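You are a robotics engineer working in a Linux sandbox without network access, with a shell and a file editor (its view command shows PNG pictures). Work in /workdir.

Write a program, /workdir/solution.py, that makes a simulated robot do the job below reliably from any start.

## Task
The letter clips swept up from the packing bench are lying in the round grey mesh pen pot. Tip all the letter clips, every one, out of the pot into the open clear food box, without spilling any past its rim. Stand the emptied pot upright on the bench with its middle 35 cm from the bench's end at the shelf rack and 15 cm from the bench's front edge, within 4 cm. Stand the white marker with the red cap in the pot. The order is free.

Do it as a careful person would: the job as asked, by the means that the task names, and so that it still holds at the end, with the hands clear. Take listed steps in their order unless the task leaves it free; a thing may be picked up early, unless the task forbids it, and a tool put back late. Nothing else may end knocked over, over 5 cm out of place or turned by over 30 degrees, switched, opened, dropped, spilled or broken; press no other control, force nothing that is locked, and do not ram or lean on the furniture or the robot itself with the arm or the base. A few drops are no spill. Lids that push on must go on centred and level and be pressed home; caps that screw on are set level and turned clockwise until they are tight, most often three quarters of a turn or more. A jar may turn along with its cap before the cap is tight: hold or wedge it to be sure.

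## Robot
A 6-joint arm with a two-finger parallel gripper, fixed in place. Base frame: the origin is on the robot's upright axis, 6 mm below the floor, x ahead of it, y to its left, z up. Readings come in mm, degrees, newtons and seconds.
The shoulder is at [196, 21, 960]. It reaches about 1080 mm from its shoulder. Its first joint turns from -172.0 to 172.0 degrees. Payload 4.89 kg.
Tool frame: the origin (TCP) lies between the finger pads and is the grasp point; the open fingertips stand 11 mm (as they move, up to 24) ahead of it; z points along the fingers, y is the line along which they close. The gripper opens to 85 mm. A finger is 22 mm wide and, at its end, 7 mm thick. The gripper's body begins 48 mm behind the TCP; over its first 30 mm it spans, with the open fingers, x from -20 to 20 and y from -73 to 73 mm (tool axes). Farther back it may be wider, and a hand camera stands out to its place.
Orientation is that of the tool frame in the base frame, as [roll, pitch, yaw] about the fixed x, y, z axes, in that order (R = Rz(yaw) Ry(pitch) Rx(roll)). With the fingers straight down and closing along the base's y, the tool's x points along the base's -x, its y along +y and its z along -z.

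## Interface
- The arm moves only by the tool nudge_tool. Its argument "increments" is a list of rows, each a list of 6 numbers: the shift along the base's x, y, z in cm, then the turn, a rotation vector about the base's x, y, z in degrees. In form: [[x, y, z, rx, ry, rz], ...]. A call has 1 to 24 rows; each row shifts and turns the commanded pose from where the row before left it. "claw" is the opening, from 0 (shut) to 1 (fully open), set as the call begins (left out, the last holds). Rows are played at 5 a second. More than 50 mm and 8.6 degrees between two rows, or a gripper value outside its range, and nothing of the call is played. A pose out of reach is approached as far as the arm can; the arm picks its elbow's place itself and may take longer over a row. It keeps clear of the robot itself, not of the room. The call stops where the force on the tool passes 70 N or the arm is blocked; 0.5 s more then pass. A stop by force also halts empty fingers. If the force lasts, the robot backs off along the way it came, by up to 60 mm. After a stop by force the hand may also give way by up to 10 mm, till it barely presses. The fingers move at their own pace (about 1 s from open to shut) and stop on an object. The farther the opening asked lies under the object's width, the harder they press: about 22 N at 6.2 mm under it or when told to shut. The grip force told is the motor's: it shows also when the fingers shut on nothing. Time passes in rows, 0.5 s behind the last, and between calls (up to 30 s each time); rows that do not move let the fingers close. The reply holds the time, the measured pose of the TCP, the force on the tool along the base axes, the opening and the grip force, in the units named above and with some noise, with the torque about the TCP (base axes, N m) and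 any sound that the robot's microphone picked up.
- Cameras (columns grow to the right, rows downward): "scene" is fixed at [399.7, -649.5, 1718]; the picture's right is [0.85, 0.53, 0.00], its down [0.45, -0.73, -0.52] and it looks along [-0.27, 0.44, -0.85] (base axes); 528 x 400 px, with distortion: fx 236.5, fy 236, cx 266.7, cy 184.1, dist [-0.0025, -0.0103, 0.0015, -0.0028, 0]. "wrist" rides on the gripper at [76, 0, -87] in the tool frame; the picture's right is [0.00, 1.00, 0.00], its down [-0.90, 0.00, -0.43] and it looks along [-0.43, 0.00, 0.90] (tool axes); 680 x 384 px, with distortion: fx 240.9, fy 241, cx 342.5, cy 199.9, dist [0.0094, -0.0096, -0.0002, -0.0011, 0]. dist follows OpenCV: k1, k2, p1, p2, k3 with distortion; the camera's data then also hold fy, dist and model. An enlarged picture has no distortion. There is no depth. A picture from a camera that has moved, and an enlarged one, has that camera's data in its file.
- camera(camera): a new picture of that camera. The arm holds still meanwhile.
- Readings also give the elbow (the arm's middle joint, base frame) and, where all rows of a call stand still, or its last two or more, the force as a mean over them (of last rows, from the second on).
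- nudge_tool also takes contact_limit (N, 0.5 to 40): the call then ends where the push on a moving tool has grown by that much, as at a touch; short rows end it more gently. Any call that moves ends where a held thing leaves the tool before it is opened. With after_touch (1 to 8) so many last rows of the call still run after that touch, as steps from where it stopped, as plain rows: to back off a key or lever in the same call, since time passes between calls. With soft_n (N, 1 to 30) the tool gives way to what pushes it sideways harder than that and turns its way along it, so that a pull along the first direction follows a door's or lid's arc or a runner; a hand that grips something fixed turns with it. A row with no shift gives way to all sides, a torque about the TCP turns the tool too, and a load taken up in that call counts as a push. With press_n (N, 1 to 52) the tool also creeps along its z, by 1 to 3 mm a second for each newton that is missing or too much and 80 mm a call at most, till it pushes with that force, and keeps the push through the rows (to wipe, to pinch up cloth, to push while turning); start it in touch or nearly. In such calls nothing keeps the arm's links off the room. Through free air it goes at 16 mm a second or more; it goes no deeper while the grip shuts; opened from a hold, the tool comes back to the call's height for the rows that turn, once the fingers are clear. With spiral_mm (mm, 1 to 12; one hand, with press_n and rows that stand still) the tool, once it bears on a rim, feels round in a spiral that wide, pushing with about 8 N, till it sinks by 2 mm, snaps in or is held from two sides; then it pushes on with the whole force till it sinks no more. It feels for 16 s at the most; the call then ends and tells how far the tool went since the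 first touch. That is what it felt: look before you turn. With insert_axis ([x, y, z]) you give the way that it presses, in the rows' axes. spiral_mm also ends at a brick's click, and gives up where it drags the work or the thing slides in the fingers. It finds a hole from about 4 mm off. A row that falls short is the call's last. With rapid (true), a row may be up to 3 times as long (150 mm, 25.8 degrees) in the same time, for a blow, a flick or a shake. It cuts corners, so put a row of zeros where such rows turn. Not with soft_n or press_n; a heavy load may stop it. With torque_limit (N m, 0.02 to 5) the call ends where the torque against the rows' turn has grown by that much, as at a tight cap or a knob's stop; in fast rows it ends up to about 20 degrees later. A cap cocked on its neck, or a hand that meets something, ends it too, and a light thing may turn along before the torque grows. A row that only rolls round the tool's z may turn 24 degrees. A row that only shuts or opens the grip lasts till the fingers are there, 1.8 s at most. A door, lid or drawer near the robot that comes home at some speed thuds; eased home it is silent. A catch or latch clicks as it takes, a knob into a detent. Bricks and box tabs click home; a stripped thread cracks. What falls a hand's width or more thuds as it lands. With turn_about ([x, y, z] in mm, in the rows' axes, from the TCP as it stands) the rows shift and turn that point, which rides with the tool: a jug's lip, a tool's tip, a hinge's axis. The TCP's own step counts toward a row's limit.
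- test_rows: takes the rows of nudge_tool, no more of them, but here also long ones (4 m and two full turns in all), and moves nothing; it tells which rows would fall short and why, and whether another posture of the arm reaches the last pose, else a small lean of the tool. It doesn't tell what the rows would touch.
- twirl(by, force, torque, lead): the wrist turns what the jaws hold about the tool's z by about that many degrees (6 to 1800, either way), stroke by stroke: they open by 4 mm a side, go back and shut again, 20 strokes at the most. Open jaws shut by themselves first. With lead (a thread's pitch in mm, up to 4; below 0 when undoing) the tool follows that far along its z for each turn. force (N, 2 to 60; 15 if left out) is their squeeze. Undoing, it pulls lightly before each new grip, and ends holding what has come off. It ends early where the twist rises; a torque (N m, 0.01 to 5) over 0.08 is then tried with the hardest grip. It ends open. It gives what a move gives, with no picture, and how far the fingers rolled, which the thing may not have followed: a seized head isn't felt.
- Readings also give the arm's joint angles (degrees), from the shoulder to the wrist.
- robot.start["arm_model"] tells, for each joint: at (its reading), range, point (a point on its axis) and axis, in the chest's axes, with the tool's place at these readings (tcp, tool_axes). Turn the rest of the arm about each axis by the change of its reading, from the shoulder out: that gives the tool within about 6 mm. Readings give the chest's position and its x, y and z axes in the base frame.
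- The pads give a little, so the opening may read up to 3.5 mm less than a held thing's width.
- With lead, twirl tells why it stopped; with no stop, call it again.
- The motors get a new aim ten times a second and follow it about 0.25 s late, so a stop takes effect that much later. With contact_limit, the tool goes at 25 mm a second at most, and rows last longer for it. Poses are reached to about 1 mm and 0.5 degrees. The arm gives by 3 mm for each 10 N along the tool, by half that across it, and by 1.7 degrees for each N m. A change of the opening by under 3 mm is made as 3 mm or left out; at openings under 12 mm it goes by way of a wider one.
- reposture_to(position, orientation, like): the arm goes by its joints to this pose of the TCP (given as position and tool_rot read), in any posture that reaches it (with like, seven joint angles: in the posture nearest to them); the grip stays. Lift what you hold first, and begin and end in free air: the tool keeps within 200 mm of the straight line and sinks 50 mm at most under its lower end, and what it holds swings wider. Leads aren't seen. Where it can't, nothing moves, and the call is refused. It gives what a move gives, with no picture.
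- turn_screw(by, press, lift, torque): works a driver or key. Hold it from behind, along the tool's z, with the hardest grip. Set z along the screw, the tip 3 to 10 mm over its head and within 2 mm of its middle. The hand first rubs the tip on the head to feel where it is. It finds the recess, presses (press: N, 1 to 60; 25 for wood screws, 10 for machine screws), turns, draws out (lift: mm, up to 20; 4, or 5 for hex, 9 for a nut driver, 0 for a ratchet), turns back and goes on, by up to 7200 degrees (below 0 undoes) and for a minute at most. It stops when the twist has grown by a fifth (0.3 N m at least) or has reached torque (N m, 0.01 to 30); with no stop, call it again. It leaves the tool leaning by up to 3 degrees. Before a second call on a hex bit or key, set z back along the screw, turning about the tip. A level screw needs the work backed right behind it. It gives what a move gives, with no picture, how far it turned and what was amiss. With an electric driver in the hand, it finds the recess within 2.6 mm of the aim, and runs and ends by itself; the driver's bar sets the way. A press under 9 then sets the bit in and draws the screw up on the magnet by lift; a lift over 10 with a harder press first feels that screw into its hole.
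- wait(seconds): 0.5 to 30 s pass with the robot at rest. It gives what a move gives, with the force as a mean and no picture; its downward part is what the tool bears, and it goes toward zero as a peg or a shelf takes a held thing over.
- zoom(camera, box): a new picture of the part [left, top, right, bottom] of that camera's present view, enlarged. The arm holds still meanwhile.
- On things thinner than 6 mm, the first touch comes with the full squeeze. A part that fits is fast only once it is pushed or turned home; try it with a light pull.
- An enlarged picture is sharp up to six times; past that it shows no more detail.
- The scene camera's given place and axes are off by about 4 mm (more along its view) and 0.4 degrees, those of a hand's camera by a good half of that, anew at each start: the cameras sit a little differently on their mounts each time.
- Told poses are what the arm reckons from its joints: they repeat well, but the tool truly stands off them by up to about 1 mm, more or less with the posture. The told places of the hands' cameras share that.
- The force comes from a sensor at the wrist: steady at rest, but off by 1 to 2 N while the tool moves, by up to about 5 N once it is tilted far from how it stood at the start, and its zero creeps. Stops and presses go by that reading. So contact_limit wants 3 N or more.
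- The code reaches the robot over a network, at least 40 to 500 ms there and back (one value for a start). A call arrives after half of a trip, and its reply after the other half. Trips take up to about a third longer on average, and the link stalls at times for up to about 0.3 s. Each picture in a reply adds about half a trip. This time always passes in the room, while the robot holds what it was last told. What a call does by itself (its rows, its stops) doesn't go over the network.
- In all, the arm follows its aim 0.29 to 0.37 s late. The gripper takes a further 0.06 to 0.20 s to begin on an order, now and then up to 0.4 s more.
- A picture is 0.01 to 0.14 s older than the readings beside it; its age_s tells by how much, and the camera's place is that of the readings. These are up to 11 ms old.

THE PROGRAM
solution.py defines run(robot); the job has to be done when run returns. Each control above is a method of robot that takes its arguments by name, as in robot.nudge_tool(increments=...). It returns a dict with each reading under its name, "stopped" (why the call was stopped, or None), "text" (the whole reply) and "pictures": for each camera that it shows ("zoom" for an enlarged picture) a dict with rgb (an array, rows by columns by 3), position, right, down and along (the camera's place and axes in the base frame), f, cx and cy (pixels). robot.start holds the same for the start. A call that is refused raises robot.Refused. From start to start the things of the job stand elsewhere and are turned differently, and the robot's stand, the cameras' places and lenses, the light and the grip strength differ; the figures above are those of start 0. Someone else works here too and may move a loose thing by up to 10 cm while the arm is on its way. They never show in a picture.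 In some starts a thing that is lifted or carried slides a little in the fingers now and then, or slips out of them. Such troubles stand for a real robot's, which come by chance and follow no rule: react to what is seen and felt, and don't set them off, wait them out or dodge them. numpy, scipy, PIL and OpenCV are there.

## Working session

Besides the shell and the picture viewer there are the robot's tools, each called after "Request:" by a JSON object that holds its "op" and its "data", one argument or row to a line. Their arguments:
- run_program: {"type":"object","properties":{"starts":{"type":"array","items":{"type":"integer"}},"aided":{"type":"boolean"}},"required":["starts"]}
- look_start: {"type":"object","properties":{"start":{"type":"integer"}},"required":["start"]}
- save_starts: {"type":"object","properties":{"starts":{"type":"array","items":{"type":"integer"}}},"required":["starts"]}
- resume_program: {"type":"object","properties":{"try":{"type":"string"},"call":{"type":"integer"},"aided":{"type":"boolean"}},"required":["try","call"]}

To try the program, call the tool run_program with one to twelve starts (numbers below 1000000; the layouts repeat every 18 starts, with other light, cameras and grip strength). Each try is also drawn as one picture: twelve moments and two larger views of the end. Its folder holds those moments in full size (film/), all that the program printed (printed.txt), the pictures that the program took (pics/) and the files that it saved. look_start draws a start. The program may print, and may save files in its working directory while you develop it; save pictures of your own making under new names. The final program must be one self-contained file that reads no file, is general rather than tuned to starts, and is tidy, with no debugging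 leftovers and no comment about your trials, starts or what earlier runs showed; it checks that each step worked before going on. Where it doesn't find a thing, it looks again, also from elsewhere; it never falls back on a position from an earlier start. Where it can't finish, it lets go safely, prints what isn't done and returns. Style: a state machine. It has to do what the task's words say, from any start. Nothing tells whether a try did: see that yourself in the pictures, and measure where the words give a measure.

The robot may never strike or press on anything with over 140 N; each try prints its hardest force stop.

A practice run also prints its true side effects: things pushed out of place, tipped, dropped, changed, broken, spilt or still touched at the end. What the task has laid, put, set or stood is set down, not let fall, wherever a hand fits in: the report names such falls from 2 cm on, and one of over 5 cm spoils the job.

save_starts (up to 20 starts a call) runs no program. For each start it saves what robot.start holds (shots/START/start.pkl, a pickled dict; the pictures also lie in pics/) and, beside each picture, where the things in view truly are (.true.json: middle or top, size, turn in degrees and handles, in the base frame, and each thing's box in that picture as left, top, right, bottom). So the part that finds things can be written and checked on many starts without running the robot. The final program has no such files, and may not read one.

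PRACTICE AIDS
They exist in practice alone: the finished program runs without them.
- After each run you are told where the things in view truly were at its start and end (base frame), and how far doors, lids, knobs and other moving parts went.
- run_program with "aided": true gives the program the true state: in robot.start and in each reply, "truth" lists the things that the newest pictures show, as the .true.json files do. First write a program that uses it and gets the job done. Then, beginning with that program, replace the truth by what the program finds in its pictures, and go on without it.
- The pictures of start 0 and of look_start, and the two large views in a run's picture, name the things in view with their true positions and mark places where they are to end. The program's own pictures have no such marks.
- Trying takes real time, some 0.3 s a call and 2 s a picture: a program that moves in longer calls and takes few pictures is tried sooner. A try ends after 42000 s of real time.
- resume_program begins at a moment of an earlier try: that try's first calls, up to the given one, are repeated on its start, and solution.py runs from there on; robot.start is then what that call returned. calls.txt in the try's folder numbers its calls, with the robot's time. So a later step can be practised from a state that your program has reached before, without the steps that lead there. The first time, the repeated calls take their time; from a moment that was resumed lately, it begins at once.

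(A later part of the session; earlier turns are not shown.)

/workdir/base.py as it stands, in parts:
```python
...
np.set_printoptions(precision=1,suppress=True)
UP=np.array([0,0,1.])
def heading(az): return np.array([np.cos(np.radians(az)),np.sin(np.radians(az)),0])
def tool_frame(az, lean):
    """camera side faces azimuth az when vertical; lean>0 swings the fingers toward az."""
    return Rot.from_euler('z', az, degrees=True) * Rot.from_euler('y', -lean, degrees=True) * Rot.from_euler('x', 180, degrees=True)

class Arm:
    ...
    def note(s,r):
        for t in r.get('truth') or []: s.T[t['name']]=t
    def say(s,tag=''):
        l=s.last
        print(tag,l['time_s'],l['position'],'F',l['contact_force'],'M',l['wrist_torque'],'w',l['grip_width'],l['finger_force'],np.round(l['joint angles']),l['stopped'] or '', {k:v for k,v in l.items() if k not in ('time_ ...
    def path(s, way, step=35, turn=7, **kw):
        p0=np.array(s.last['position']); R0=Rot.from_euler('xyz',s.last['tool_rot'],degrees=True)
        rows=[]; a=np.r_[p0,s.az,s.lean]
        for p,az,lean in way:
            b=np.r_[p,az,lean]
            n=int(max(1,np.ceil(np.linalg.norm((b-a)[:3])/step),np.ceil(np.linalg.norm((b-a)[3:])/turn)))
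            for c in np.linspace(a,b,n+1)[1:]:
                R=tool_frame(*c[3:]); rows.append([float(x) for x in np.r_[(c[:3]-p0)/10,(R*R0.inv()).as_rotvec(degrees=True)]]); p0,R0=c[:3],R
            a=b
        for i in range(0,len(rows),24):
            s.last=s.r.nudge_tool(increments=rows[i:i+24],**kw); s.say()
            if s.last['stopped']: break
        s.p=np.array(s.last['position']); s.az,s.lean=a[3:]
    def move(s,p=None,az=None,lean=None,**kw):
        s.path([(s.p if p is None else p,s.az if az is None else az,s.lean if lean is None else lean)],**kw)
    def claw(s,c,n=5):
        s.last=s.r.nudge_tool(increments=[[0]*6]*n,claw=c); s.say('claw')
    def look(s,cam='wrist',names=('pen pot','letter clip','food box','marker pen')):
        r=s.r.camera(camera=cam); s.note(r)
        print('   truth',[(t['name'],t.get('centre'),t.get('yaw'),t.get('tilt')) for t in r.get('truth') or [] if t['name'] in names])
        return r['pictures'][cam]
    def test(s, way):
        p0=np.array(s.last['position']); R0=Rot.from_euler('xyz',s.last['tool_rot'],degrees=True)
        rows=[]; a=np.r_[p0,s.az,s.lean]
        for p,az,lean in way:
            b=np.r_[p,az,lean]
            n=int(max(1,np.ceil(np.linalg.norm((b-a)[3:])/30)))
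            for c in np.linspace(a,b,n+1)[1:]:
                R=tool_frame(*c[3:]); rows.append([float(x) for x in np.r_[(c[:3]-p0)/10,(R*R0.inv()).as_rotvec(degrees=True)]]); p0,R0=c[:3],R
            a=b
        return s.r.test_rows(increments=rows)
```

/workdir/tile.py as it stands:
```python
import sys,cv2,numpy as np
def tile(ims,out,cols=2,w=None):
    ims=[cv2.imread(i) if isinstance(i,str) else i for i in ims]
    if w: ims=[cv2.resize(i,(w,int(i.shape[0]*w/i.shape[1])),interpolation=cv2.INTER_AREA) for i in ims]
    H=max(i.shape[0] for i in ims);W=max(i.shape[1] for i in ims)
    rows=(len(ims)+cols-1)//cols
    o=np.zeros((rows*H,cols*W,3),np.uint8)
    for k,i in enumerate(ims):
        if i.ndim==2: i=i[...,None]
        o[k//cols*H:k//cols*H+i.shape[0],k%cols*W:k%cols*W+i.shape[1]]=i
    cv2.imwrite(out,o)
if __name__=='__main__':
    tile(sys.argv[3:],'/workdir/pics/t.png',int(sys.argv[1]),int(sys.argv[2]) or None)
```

```bash
cd /workdir; head -c 600 runs/004_start0/printed.txt; python3 - <<'E'
s=open('base.py').read()
i=s.index("    def say("); j=s.index("    def path(")
s=s[:i]+'''    def say(s,tag=''):
        l=s.last; R=Rot.from_euler('xyz',l['tool_rot'],degrees=True); old=dict(s.T); s.note(l); ex=''
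        for n in ('pen pot','food box','marker pen'):
            if n==s.held: ex+=f" inhand {R.inv().apply(np.array(s.T[n]['centre'])-l['position'])} tilt {s.T[n]['tilt']}"
            elif n in old and np.linalg.norm(np.subtract(old[n]['centre'],s.T[n]['centre']))>2.5: ex+=f" MOVED {n} {old[n]['centre']} {old[n]['yaw']} -> {s.T[n]['centre']} {s.T[n]['yaw']} {s.T[n]['tilt']}"
        print(s.tag,tag,l['time_s'],np.round(l['position']),'F',l['contact_force'],'w',l['grip_width'],l['finger_force'],l['stopped'] or '', {k:v for k,v in l.items() if k not in ('mean force','time_s','position','contact_force','wrist_torque','grip_width','finger_force','joint angles','stopped','text','pictures','tool_rot','elbow','chest position','chest axes','truth') and not k.startswith('joints allow')} or '',ex)
'''+s[j:]
s=s.replace("s.T={};","s.T={}; s.held=None; s.tag=''; s.log=[];")
i=s.index("    def look("); j=s.index("    def test(")
s=s[:i]+'''    def look(s,tag,cam='wrist'):
        r=s.r.camera(camera=cam); s.tag=tag
        s.last=dict(s.last,truth=r.get('truth'),stopped=None); s.say('look')
        s.log.append(dict(tag=tag,pic=r['pictures'][cam],truth=dict(s.T),all=r.get('truth'),position=s.last['position'],tool_rot=s.last['tool_rot'],grip=s.last['grip_width']))
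        pickle.dump(s.log,open('log.pkl','wb'))
        return r['pictures'][cam]
'''+s[j:]
open('base.py','w').write(s)
E
cat > aided.py <<'E'
def run(robot):
    a=Arm(robot); T=a.T
    for k,p in enumerate(([560,200,1330],[600,-80,1330],[560,-380,1330])):
        a.move(p,180,0); a.look(f'survey{k}')
    b=T['packing bench']; z0=b['top'][2]; u=heading(b['yaw']+90); v=heading(b['yaw']+180)
    goal=np.array(b['top'])+(150-410)*u+(800-350)*v
    L=60; H=79
    pot=np.r_[T['pen pot']['centre'][:2],z0]
    az=np.degrees(np.arctan2(pot[1],pot[0]))+35
    ax=tool_frame(az,L).apply([0,0,1])
    a.move(pot+UP*220-heading(az)*60,az,20); a.look('pottop')
    pot=np.r_[T['pen pot']['centre'][:2],z0]
    a.move(pot+UP*H-ax*75,az,L); a.look('pregrasp')
    pot2=np.r_[T['pen pot']['centre'][:2],z0]
    if np.linalg.norm(pot2-pot)>3:
        pot=pot2; a.move(a.p+UP*80); a.move(pot+UP*(H+80)-ax*75); a.move(pot+UP*H-ax*75)
    a.move(pot+UP*H,step=8,contact_limit=5)
    a.held='pen pot'
    a.claw(0.7); a.look('gripped')
    a.move(a.p+UP*20,step=10)
    a.move(a.p+UP*110); a.look('lifted')
    box=np.r_[T['food box']['centre'][:2],z0]
    bear=np.degrees(np.arctan2(box[1],box[0]))
    d=(T['food box']['yaw']-(bear+118))%180+bear+118
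    lip=tool_frame(0,L).inv().apply([40,0,98-H])
    def pour(t,h,back=35): return (box-heading(d)*back+UP*(61+h)-tool_frame(d,L-t).apply(lip),d,L-t)
    a.move(*pour(30,150,100)); a.look('boxfar')
    box=np.r_[T['food box']['centre'][:2],z0]
    a.path([pour(t,12+100*np.cos(np.radians(t))) for t in range(40,66,5)]); a.look('boxnear')
    a.path([pour(t,12+100*np.cos(np.radians(t))) for t in (75,90)])
    a.path([pour(100,4),pour(115,0),pour(128,4)],turn=2); a.look('poured')
    a.path([pour(t,15+100*max(0,np.cos(np.radians(t)))) for t in range(120,29,-10)]+[pour(30,150,100)]); a.look('boxafter')
    az2=np.degrees(np.arctan2(goal[1],goal[0]))+325
    a.move(goal+UP*(H+110),az2,L); a.look('abovegoal')
    a.move(goal+UP*(H+12)); a.move(goal+UP*(H-10),step=3,contact_limit=4)
    a.claw(1); a.held=None
    a.move(a.p-tool_frame(az2,L).apply([0,0,75]),step=15); a.look('released')
    m=np.array(T['marker pen']['centre']); mz=T['marker pen']['yaw']+90
    a.move(a.p+UP*100,lean=30)
    B=35
    a.move(m-heading(mz)*40+UP*160,mz,10); a.look('markertop')
    m=np.array(T['marker pen']['centre']); mz=T['marker pen']['yaw']+90
    g=m-heading(mz)*50
    pinch=np.array([-4,0,17.])
    t=g-tool_frame(mz,B).apply(pinch)
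    a.move(t+UP*25,mz,B,claw=0.55); a.look('markernear')
    a.move(t-UP*10,step=3,contact_limit=4); print('touch',a.p-t)
    a.held='marker pen'
    a.move(a.p+UP*4); a.claw(0)
    a.move(a.p+UP*30)
    a.move(a.p+UP*170); a.look('markerheld')
    pot=np.r_[T['pen pot']['centre'][:2],z0]
    az3=160
    t=pot+UP*(110+4)-tool_frame(az3,B-90).apply(pinch)
    a.move(t+UP*130,az3,B-90); a.look('overpot')
    a.move(t+UP*15); a.move(t-UP*12,step=3,contact_limit=4); print('touch',a.p-t); a.look('inpot')
    a.claw(0.5); a.held=None
    a.move(a.p-tool_frame(az3,B-90).apply([0,0,50])+UP*50,step=10)
    a.move(pot+UP*260,180,10,claw=1); a.look('final')
E
cat base.py aided.py > solution.py
```

```text
 3.5 [640.3, -99.0, 1200.1] F [-1.0, 0.3, -0.2] M [-0.06, -0.15, 0.03] w 85.2 0.2 [-23.  12.   0.  68.  80.  90. -23.]  
{'stopped': None, 'text': "would fall short: row 5 (row 5: the arm would meet the robot's body; short by 27.0 mm and 12.0 degrees; no clear posture reaches the last pose from here; it does with the tool turned by [3.0, -5.0, 14.0] degrees about the base axes)", 'would fall short': "row 5 (row 5: the arm would meet the robot's body; short by 27.0 mm and 12.0 degrees; no clear posture reaches the last pose from here; it does with the tool turned by [3.0, -5.0, 14.0] degrees ab
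```

Request:
{"op": "run_program", "data": {
  "starts": [0,1,2,3],
  "aided": true
}}

```text
start 0: the program crashed; ended at 32 s after 20 calls; force stops 0; side effects: pen pot is still touched; picture: runs/005_start0/film.png
truly, at the start (base frame, mm): pen pot middle [529.0, -483.0, 964.0], turned 94.0 degrees; food box middle [630.0, -1.0, 945.0], turned -27.0 degrees; letter clip middle [527.0, -483.0, 925.0], turned 94.0 degrees; letter clip middle [527.0, -483.0, 938.0], turned 94.0 degrees; letter clip middle [527.0, -483.0, 950.0], turned 94.0 degrees; packing bench top [845.0, -325.0, 915.0], turned -93.0 degrees; marker pen middle [828.0, -43.0, 924.0], turned -3.0 degrees
truly, at the end (base frame, mm): pen pot middle [744.0, -113.0, 1099.0], turned -119.0 degrees; food box middle [630.0, -1.0, 945.0], turned -27.0 degrees; letter clip middle [751.0, -117.0, 1059.0], turned -118.0 degrees; letter clip middle [747.0, -114.0, 1071.0], turned -118.0 degrees; letter clip middle [743.0, -110.0, 1082.0], turned -119.0 degrees; packing bench top [845.0, -325.0, 915.0], turned -93.0 degrees; marker pen middle [828.0, -43.0, 924.0], turned -3.0 degrees; clip tail middle [738.0, -107.0, 1085.0], turned to -0.0 degrees (shut 0.0, open 22.0); clip tail middle [746.0, -114.0, 1062.0], turned to -0.0 degrees (shut 0.0, open 22.0); marker cap middle [827.0, -95.0, 924.0], turned -3.0 degrees; kitchen scale middle [849.0, -235.0, 924.0], turned -93.0 degrees; kitchen scale tare button middle [761.0, -286.0, 934.0], slid to -0.0 (shut 0.0, open 2.0); order slip middle [1066.0, -136.0, 1051.0], its own corners [[1039.0, -113.0, 941.0], [1028.0, -169.0, 941.0], [1105.0, -160.0, 1156.0], [1110.0, -102.0, 1156.0]], 40% lying open; taped box of rice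 middle [765.0, -451.0, 940.0], turned -90.0 degrees; bag of order nine middle [1109.0, -216.0, 1059.0]; taped box of noodles middle [894.0, -457.0, 940.0], turned -97.0 degrees
truly, parts that move: clip tail turns from 0 (shut) to 22 (open) degrees: -0 at the start, -0 to -0 on the way, -0 at the end; kitchen scale tare button slides from 0 (shut) to 2 (open) mm: -0 at the start, -0 to -0 on the way, -0 at the end; top drawer slides from 0 (shut) to 475 (open) mm: 0 at the start, 0 to 0 on the way, 0 at the end; clip tail turns from 0 (shut) to 22 (open) degrees: -0 at the start, -0 to -0 on the way, -0 at the end; clip tail turns from 0 (shut) to 22 (open) degrees: -0 at the start, -0 to -0 on the way, -0 at the end; clip tail turns from 0 (shut) to 22 (open) degrees: -0 at the start, -0 to -0 on the way, -0 at the end; clip tail turns from 0 (shut) to 22 (open) degrees: -0 at the start, -0 to -0 on the way, -0 at the end
ok 6.8 [ 600.  -81. 1330.] F [-0.6, 0.1, -0.8] w 85.2 0.0   
survey1  9.4 [ 560. -379. 1330.] F [0.1, 0.4, -0.8] w 85.2 0.0   
survey2 look 9.4 [ 560. -379. 1330.] F [0.1, 0.4, -0.8] w 85.2 0.0   
survey2  15.0 [ 480. -466. 1158.] F [-0.1, 1.1, 0.8] w 85.2 0.1   
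survey2  16.3 [ 471. -476. 1135.] F [-1.0, 0.9, 0.3] w 85.2 0.1   
pottop look 16.3 [ 471. -476. 1135.] F [-1.0, 0.9, 0.3] w 85.2 0.1   
pottop  18.3 [ 465. -475. 1032.] F [-2.6, 1.4, 2.4] w 85.2 0.0   
pregrasp look 18.3 [ 465. -475. 1032.] F [-2.6, 1.4, 2.4] w 85.2 0.0   
pregrasp  22.1 [ 529. -483.  994.] F [-3.0, 2.0, 2.9] w 85.2 0.1   
pregrasp claw 24.1 [ 529. -483.  994.] F [-2.5, 1.9, 2.8] w 78.5 21.6    inhand [-26.2   0.   15.4] tilt 0
gripped look 24.1 [ 529. -483.  994.] F [-2.5, 1.9, 2.8] w 78.5 21.6    inhand [-26.2   0.   15.4] tilt 0
gripped  25.4 [ 529. -483. 1014.] F [-2.1, 1.9, 0.6] w 78.5 21.8    inhand [-26.6   0.1  15.4] tilt 0
gripped  26.8 [ 530. -483. 1124.] F [-2.4, 2.3, 0.8] w 78.5 22.2    inhand [-26.3  -0.3  15.8] tilt 1
lifted look 26.8 [ 530. -483. 1124.] F [-2.4, 2.3, 0.8] w 78.5 22.2    inhand [-26.3  -0.3  15.8] tilt 1
lifted  32.0 [ 735. -104. 1127.] F [2.0, -0.4, -2.2] w 77.3 21.8  {'out of reach, approached as far as the arm can': 'row 22 (row 22: joint 3 at its end (1 is at the shoulder); short by 5.0 mm and 2.0 degrees)'}  inhand [-26.1  -0.1  17.8] tilt 25
boxfar look 32.0 [ 735. -104. 1127.] F [2.0, -0.4, -2.2] w 77.3 21.8  {'out of reach, approached as far as the arm can': 'row 22 (row 22: joint 3 at its end (1 is at the shoulder); short by 5.0 mm and 2.0 degrees)'}  inhand [-26.1  -0.1  17.8] tilt 25
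Traceback (most recent call last):
  File "solution.py", line 83, in run
    a.path([pour(t,12+100*np.cos(np.radians(t))) for t in range(40,66,5)]); a.look('boxnear')
    ~~~~~~^^^^^^^^^^^^^^^^^^^^^^^^^^^^^^^^^^^^^^^^^^^^^^^^^^^^^^^^^^^^^^^^
  File "solution.py", line 32, in path
    s.last=s.r.nudge_tool(increments=rows[i:i+24],**kw); s.say()
           ~~~~~~~~~~~~~~^^^^^^^^^^^^^^^^^^^^^^^^^^^^^^
Refused: row 1 steps farther than a row can; nothing moved

start 1: the program crashed; ended at 33 s after 20 calls; force stops 0; side effects: pen pot is still touched; picture: runs/005_start1/film.png
truly, at the start (base frame, mm): pen pot middle [694.0, -364.0, 964.0], turned 90.0 degrees; food box middle [699.0, -177.0, 945.0], turned -64.0 degrees; letter clip middle [692.0, -364.0, 950.0], turned 90.0 degrees; packing bench top [906.0, -334.0, 915.0], turned -92.0 degrees; marker pen middle [884.0, -53.0, 924.0], turned -2.0 degrees
truly, at the end (base frame, mm): pen pot middle [740.0, -335.0, 1098.0], turned 164.0 degrees; food box middle [699.0, -177.0, 945.0], turned -64.0 degrees; letter clip middle [740.0, -348.0, 1061.0], turned 164.0 degrees; letter clip middle [742.0, -335.0, 1070.0], turned 165.0 degrees; letter clip middle [742.0, -330.0, 1082.0], turned 165.0 degrees; packing bench top [906.0, -334.0, 915.0], turned -92.0 degrees; marker pen middle [884.0, -53.0, 924.0], turned -2.0 degrees; clip tail middle [743.0, -325.0, 1085.0], turned to -0.0 degrees (shut 0.0, open 22.0); clip tail middle [743.0, -329.0, 1073.0], turned to -0.0 degrees (shut 0.0, open 22.0); clip tail middle [741.0, -343.0, 1065.0], turned to -0.0 degrees (shut 0.0, open 22.0); kitchen scale tare button middle [821.0, -297.0, 934.0], slid to -0.0 (shut 0.0, open 2.0); taped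 box of rice middle [828.0, -462.0, 940.0], turned -89.0 degrees; kitchen scale middle [909.0, -244.0, 924.0], turned -92.0 degrees; lid middle [825.0, -612.0, 1031.0], turned -92.0 degrees; taped box of noodles middle [958.0, -465.0, 940.0], turned -96.0 degrees; marker cap middle [883.0, -105.0, 924.0], turned -2.0 degrees
truly, parts that move: clip tail turns from 0 (shut) to 22 (open) degrees: -0 at the start, -0 to -0 on the way, -0 at the end; kitchen scale tare button slides from 0 (shut) to 2 (open) mm: -0 at the start, -0 to -0 on the way, -0 at the end; clip tail turns from 0 (shut) to 22 (open) degrees: -0 at the start, -0 to -0 on the way, -0 at the end; clip tail turns from 0 (shut) to 22 (open) degrees: -0 at the start, -0 to -0 on the way, -0 at the end; clip tail turns from 0 (shut) to 22 (open) degrees: -0 at the start, -0 to -0 on the way, -0 at the end; clip tail turns from 0 (shut) to 22 (open) degrees: -0 at the start, -0 to -0 on the way, -0 at the end; clip tail turns from 0 (shut) to 22 (open) degrees: -0 at the start, -0 to -0 on the way, -0 at the end
 599.  -80. 1330.] F [-0.9, 0.3, 0.0] w 85.1 0.1   
survey1  9.2 [ 561. -380. 1330.] F [-0.4, 0.9, 0.3] w 85.1 0.0   
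survey2 look 9.2 [ 561. -380. 1330.] F [-0.4, 0.9, 0.3] w 85.1 0.0   
survey2  15.2 [ 632. -372. 1144.] F [-0.7, 0.1, 0.3] w 85.1 0.1   
survey2  16.2 [ 636. -372. 1135.] F [-1.3, -0.2, 0.7] w 85.1 0.1   
pottop look 16.2 [ 636. -372. 1135.] F [-1.3, -0.2, 0.7] w 85.1 0.1   
pottop  18.6 [ 629. -372. 1032.] F [0.4, -0.1, -1.0] w 85.1 0.0   
pregrasp look 18.6 [ 629. -372. 1032.] F [0.4, -0.1, -1.0] w 85.1 0.0   
pregrasp  22.7 [ 694. -364.  994.] F [-0.3, 0.5, -0.9] w 85.1 0.0   
pregrasp claw 25.2 [ 694. -364.  994.] F [-0.6, 0.7, -0.6] w 79.0 32.8    inhand [-25.4  -0.   16. ] tilt 0
gripped look 25.2 [ 694. -364.  994.] F [-0.6, 0.7, -0.6] w 79.0 32.8    inhand [-25.4  -0.   16. ] tilt 0
gripped  26.7 [ 694. -364. 1014.] F [0.2, 0.0, -2.7] w 79.0 32.7    inhand [-25.1  -0.3  15.7] tilt 0
gripped  28.4 [ 694. -364. 1124.] F [0.4, 0.6, -3.4] w 78.7 33.2    inhand [-26.4  -0.   14.8] tilt 1
lifted look 28.4 [ 694. -364. 1124.] F [0.4, 0.6, -3.4] w 78.7 33.2    inhand [-26.4  -0.   14.8] tilt 1
lifted  32.2 [ 740. -322. 1126.] F [-1.1, -2.9, -0.5] w 78.7 33.3  {'out of reach, approached as far as the arm can': 'row 13 (row 13: joint 3 at its end (1 is at the shoulder); short by 5.0 mm and 6.0 degrees)'}  inhand [-27.6   0.9  14.4] tilt 21
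boxfar look 32.2 [ 740. -322. 1126.] F [-1.1, -2.9, -0.5] w 78.7 33.3  {'out of reach, approached as far as the arm can': 'row 13 (row 13: joint 3 at its end (1 is at the shoulder); short by 5.0 mm and 6.0 degrees)'}  inhand [-27.6   0.9  14.4] tilt 21
Traceback (most recent call last):
  File "solution.py", line 83, in run
    a.path([pour(t,12+100*np.cos(np.radians(t))) for t in range(40,66,5)]); a.look('boxnear')
    ~~~~~~^^^^^^^^^^^^^^^^^^^^^^^^^^^^^^^^^^^^^^^^^^^^^^^^^^^^^^^^^^^^^^^^
  File "solution.py", line 32, in path
    s.last=s.r.nudge_tool(increments=rows[i:i+24],**kw); s.say()
           ~~~~~~~~~~~~~~^^^^^^^^^^^^^^^^^^^^^^^^^^^^^^
Refused: row 1 steps farther than a row can; nothing moved

start 2: the program crashed; ended at 33 s after 21 calls; force stops 0; side effects: pen pot is still touched; picture: runs/005_start2/film.png
truly, at the start (base frame, mm): pen pot middle [666.0, -471.0, 963.0], turned 95.0 degrees; food box middle [654.0, -95.0, 944.0], turned -14.0 degrees; letter clip middle [664.0, -472.0, 924.0], turned 95.0 degrees; letter clip middle [664.0, -472.0, 936.0], turned 95.0 degrees; letter clip middle [664.0, -472.0, 949.0], turned 95.0 degrees; packing bench top [874.0, -355.0, 914.0], turned -91.0 degrees; marker pen middle [849.0, -74.0, 923.0], turned -1.0 degrees
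truly, at the end (base frame, mm): pen pot middle [734.0, -291.0, 1096.0], turned -174.0 degrees; food box middle [654.0, -95.0, 944.0], turned -14.0 degrees; letter clip middle [735.0, -292.0, 1056.0], turned -176.0 degrees; letter clip middle [735.0, -288.0, 1068.0], turned -176.0 degrees; letter clip middle [734.0, -285.0, 1080.0], turned -176.0 degrees; marker pen middle [849.0, -74.0, 923.0], turned -1.0 degrees; clip tail middle [734.0, -279.0, 1084.0], turned to -0.0 degrees (shut 0.0, open 22.0); clip tail middle [734.0, -287.0, 1060.0], turned to -0.0 degrees (shut 0.0, open 22.0); kitchen scale middle [876.0, -265.0, 923.0], turned -91.0 degrees; marker cap middle [850.0, -126.0, 923.0], turned -1.0 degrees; taped box of rice middle [797.0, -484.0, 939.0], turned -88.0 degrees; taped box of noodles middle [927.0, -486.0, 939.0], turned -95.0 degrees; lid middle [796.0, -634.0, 1030.0], turned -91.0 degrees; order slip middle [1089.0, -161.0, 1049.0], its own corners [[1062.0, -138.0, 940.0], [1053.0, -194.0, 940.0], [1130.0, -184.0, 1154.0], [1133.0, -126.0, 1154.0]], 40% lying open; takeaway cup middle [794.0, -634.0, 970.0], turned -91.0 degrees; bag of order nine middle [1135.0, -240.0, 1058.0]
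truly, parts that move: clip tail turns from 0 (shut) to 22 (open) degrees: -0 at the start, -0 to -0 on the way, -0 at the end; kitchen scale tare button slides from 0 (shut) to 2 (open) mm: -0 at the start, -0 to -0 on the way, -0 at the end; clip tail turns from 0 (shut) to 22 (open) degrees: -0 at the start, -0 to -0 on the way, -0 at the end; clip tail turns from 0 (shut) to 22 (open) degrees: -0 at the start, -0 to -0 on the way, -0 at the end; clip tail turns from 0 (shut) to 22 (open) degrees: -0 at the start, -0 to -0 on the way, -0 at the end
.7] w 85.1 0.2   
survey2  17.0 [ 606. -471. 1135.] F [0.3, 0.3, -0.1] w 85.1 0.0   
pottop look 17.0 [ 606. -471. 1135.] F [0.3, 0.3, -0.1] w 85.1 0.0   
pottop  19.1 [ 602. -471. 1031.] F [1.0, 0.6, -1.2] w 85.1 0.0   
pregrasp look 19.1 [ 602. -471. 1031.] F [1.0, 0.6, -1.2] w 85.1 0.0   
pregrasp  23.1 [ 666. -471.  993.] F [1.4, 0.6, -0.9] w 85.1 0.0   
pregrasp claw 25.2 [ 666. -472.  993.] F [0.2, 0.0, -1.2] w 79.5 31.8    inhand [-25.7  -0.4  15.1] tilt 0
gripped look 25.2 [ 666. -472.  993.] F [0.2, 0.0, -1.2] w 79.5 31.8    inhand [-25.7  -0.4  15.1] tilt 0
gripped  26.7 [ 666. -471. 1014.] F [1.1, 0.8, -3.5] w 79.5 31.9    inhand [-25.5  -0.3  15.5] tilt 0
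gripped  28.3 [ 666. -471. 1124.] F [0.8, 0.9, -1.3] w 79.5 32.0    inhand [-26.   -0.1  15. ] tilt 0
lifted look 28.3 [ 666. -471. 1124.] F [0.8, 0.9, -1.3] w 79.5 32.0    inhand [-26.   -0.1  15. ] tilt 0
lifted  32.0 [ 734. -286. 1125.] F [0.5, -0.5, -1.8] w 79.5 31.6  {'out of reach, approached as far as the arm can': 'row 14 (row 14: joint 3 at its end (1 is at the shoulder); short by 7.0 mm and 4.0 degrees)'}  inhand [-25.4  -0.7  14.7] tilt 16
lifted  33.0 [ 735. -283. 1125.] F [0.3, -1.1, -1.5] w 79.5 32.0  {'out of reach, approached as far as the arm can': 'row 1 (row 1: joint 3 at its end (1 is at the shoulder); short by 12.0 mm and 6.0 degrees)'}  inhand [-25.6  -0.1  15.6] tilt 16
boxfar look 33.0 [ 735. -283. 1125.] F [0.3, -1.1, -1.5] w 79.5 32.0  {'out of reach, approached as far as the arm can': 'row 1 (row 1: joint 3 at its end (1 is at the shoulder); short by 12.0 mm and 6.0 degrees)'}  inhand [-25.5  -1.1  15.6] tilt 16
Traceback (most recent call last):
  File "solution.py", line 83, in run
    a.path([pour(t,12+100*np.cos(np.radians(t))) for t in range(40,66,5)]); a.look('boxnear')
    ~~~~~~^^^^^^^^^^^^^^^^^^^^^^^^^^^^^^^^^^^^^^^^^^^^^^^^^^^^^^^^^^^^^^^^
  File "solution.py", line 32, in path
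    s.last=s.r.nudge_tool(increments=rows[i:i+24],**kw); s.say()
           ~~~~~~~~~~~~~~^^^^^^^^^^^^^^^^^^^^^^^^^^^^^^
Refused: row 1 steps farther than a row can; nothing moved

start 3: the program ran to its end; ended at 116 s after 55 calls; force stops 0; side effects: none; picture: runs/005_start3/film.png
truly, at the start (base frame, mm): pen pot middle [454.0, -351.0, 963.0], turned -179.0 degrees; food box middle [703.0, -64.0, 944.0], turned -88.0 degrees; letter clip middle [454.0, -353.0, 924.0], turned -179.0 degrees; letter clip middle [454.0, -353.0, 936.0], turned -179.0 degrees; letter clip middle [454.0, -353.0, 949.0], turned -179.0 degrees; packing bench top [818.0, -373.0, 914.0], turned -97.0 degrees; marker pen middle [822.0, -91.0, 923.0], turned -7.0 degrees; clip tail middle [454.0, -349.0, 955.0], turned to -0.0 degrees (shut 0.0, open 22.0)
truly, at the end (base frame, mm): pen pot middle [614.0, 106.0, 963.0], turned 158.0 degrees; food box middle [701.0, -65.0, 944.0], turned -88.0 degrees; letter clip middle [696.0, -45.0, 925.0], turned -96.0 degrees; letter clip middle [707.0, -85.0, 932.0], turned -6.0 degrees; letter clip middle [702.0, -111.0, 924.0], turned 78.0 degrees; packing bench top [818.0, -373.0, 914.0], turned -97.0 degrees; marker pen middle [618.0, 104.0, 977.0], turned 69.0 degrees; marker cap middle [618.0, 106.0, 1029.0], turned 69.0 degrees; clip tail middle [707.0, -87.0, 939.0], turned to -0.0 degrees (shut 0.0, open 22.0); clip tail middle [706.0, -112.0, 929.0], turned to -0.0 degrees (shut 0.0, open 22.0); cleaning cloth middle [870.0, 225.0, 926.0], its own corners [[800.0, 301.0, 917.0], [795.0, 288.0, 923.0], [788.0, 290.0, 928.0], [809.0, 301.0, 935.0]], 28% lying open
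truly, parts that move: clip tail turns from 0 (shut) to 22 (open) degrees: -0 at the start, -0 to -0 on the way, -0 at the end; clip tail turns from 0 (shut) to 22 (open) degrees: -0 at the start, -0 to -0 on the way, -0 at the end; clip tail turns from 0 (shut) to 22 (open) degrees: -0 at the start, -0 to -0 on the way, -0 at the end; clip tail turns from 0 (shut) to 22 (open) degrees: -0 at the start, -0 to -0 on the way, -0 at the end; kitchen scale tare button slides from 0 (shut) to 2 (open) mm: -0 at the start, -0 to -0 on the way, -0 at the end; top drawer slides from 0 (shut) to 475 (open) mm: 0 at the start, 0 to 0 on the way, 0 at the end; spray bottle trigger turns from 0 (shut) to 20 (open) degrees: -0 at the start, -0 to -0 on the way, -0 at the end; clip tail turns from 0 (shut) to 22 (open) degrees: -0 at the start, -0 to -0 on the way, -0 at the end
 
released  83.8 [ 818. -130. 1084.] F [0.1, -0.3, 0.3] w 85.2 0.0   
markertop look 83.8 [ 818. -130. 1084.] F [0.1, -0.3, 0.3] w 85.2 0.0   
markertop  86.2 [ 815. -147.  964.] F [0.6, -1.7, 0.7] w 47.2 0.1   
markernear look 86.2 [ 815. -147.  964.] F [0.6, -1.7, 0.7] w 47.2 0.1   
markernear  90.0 [ 815. -147.  938.] F [1.2, -2.0, 1.7] w 47.2 0.0 stopped in row 12: the force on the tool changed by as much as was asked; the commanded pose now lies on the row's line, as far along as the tool got {'stopped in row 12': "the force on the tool changed by as much as was asked; the commanded pose now lies on the row's line, as far along as the tool got"} 
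touch [-0.  -0.  -1.5]
markernear  91.1 [ 815. -147.  942.] F [0.7, -1.5, 0.7] w 47.2 0.0    inhand [35.5 -0.2 47.8] tilt 90
markernear claw 93.7 [ 815. -146.  942.] F [0.7, -1.9, 1.7] w 20.8 25.5    inhand [35.3 -1.  48.4] tilt 90
markernear  94.9 [ 815. -147.  971.] F [0.8, -1.7, 0.0] w 20.8 25.9    inhand [35.4 -1.1 48.2] tilt 90
markernear  96.9 [ 815. -147. 1142.] F [0.8, -1.8, -0.2] w 20.8 25.8    inhand [35.8 -1.2 48.6] tilt 89
markerheld look 96.9 [ 815. -147. 1142.] F [0.8, -1.8, -0.2] w 20.8 25.8    inhand [35.  -1.  48.1] tilt 89
markerheld  101.9 [ 599.  111. 1163.] F [2.6, -1.0, 0.1] w 20.8 26.0    inhand [34.7 -0.3 48.2] tilt 0
overpot look 101.9 [ 599.  111. 1163.] F [2.6, -1.0, 0.1] w 20.8 26.0    inhand [34.5 -1.2 48.4] tilt 0
overpot  104.2 [ 600.  112. 1050.] F [2.2, -0.3, 0.0] w 20.8 25.6    inhand [35.8 -1.3 48.1] tilt 1
overpot  106.8 [ 600.  112. 1034.] F [2.8, -0.7, 0.7] w 20.8 25.9 stopped in row 8: the force on the tool changed by as much as was asked; the commanded pose now lies on the row's line, as far along as the tool got {'stopped in row 8': "the force on the tool changed by as much as was asked; the commanded pose now lies on the row's line, as far along as the tool got"}  inhand [35.8 -1.3 48.2] tilt 1
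touch [ 0.7  0.4 -0.6]
inpot look 106.8 [ 600.  112. 1034.] F [2.8, -0.7, 0.7] w 20.8 25.9  {'stopped in row 8': "the force on the tool changed by as much as was asked; the commanded pose now lies on the row's line, as far along as the tool got"}  inhand [35.8 -1.3 48.2] tilt 1
inpot claw 109.7 [ 600.  112. 1034.] F [2.8, -0.9, 0.3] w 42.8 0.1    inhand [35.3 -1.  49. ] tilt 0
inpot  112.5 [ 560.  126. 1112.] F [2.8, -0.9, 0.1] w 42.8 0.0   
inpot  115.5 [ 614.  106. 1174.] F [-0.2, -0.1, 0.4] w 85.2 0.1   
final look 115.5 [ 614.  106. 1174.] F [-0.2, -0.1, 0.4] w 85.2 0.1
```

```bash
cd /workdir; python3 - <<'E'
s=open('base.py').read()
s=s.replace("UP=np.array","_log=open('log.txt','w')\nimport builtins\ndef print(*a): builtins.print(*a,file=_log,flush=True)\nUP=np.array")
open('base.py','w').write(s)
s=open('aided.py').read()
s=s.replace("a.move(a.p+UP*110); a.look('lifted')","a.move(a.p+UP*70); a.look('lifted'); a.move(lean=5)")
s=s.replace("a.move(*pour(30,150,100)); a.look('boxfar')","a.move(*pour(62,120,60)); a.look('boxfar')")
s=s.replace("for t in range(40,66,5)]","for t in (65,)]")
s=s.replace("for t in range(120,29,-10)]+[pour(30,150,100)])","for t in range(120,69,-10)]+[pour(62,120,60)])")
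s=s.replace("a.move(goal+UP*(H+110),az2,L)","a.move(goal+UP*(H+110),az2,5); a.move(lean=L)")
s=s.replace("a.move(a.p+UP*170); a.look('markerheld')","a.move(a.p+UP*90-[60,0,0]); a.look('markerheld')")
s=s.replace("a.move(m-heading(mz)*40+UP*160,mz,10)","a.move(m-heading(mz)*60+UP*120-[40,0,0],mz,10)")
s+="    robot.zoom(camera='wrist',box=[100,350,130,380])\n"
open('aided.py','w').write(s)
E
cat base.py aided.py > solution.py; python3 - <<'E'
import pickle,cv2,sys
sys.path.insert(0,'/workdir')
from tile import tile
L=pickle.load(open('/workdir/runs/005_start3/log.pkl','rb'))
tile([l['pic']['rgb'][...,::-1] for l in L if l['tag'] in 'survey0 survey1 survey2 pottop released markertop markernear markerheld overpot inpot final boxafter'.split()],'/workdir/pics/t.png',3,520)
E
```

```text
(no output)
```

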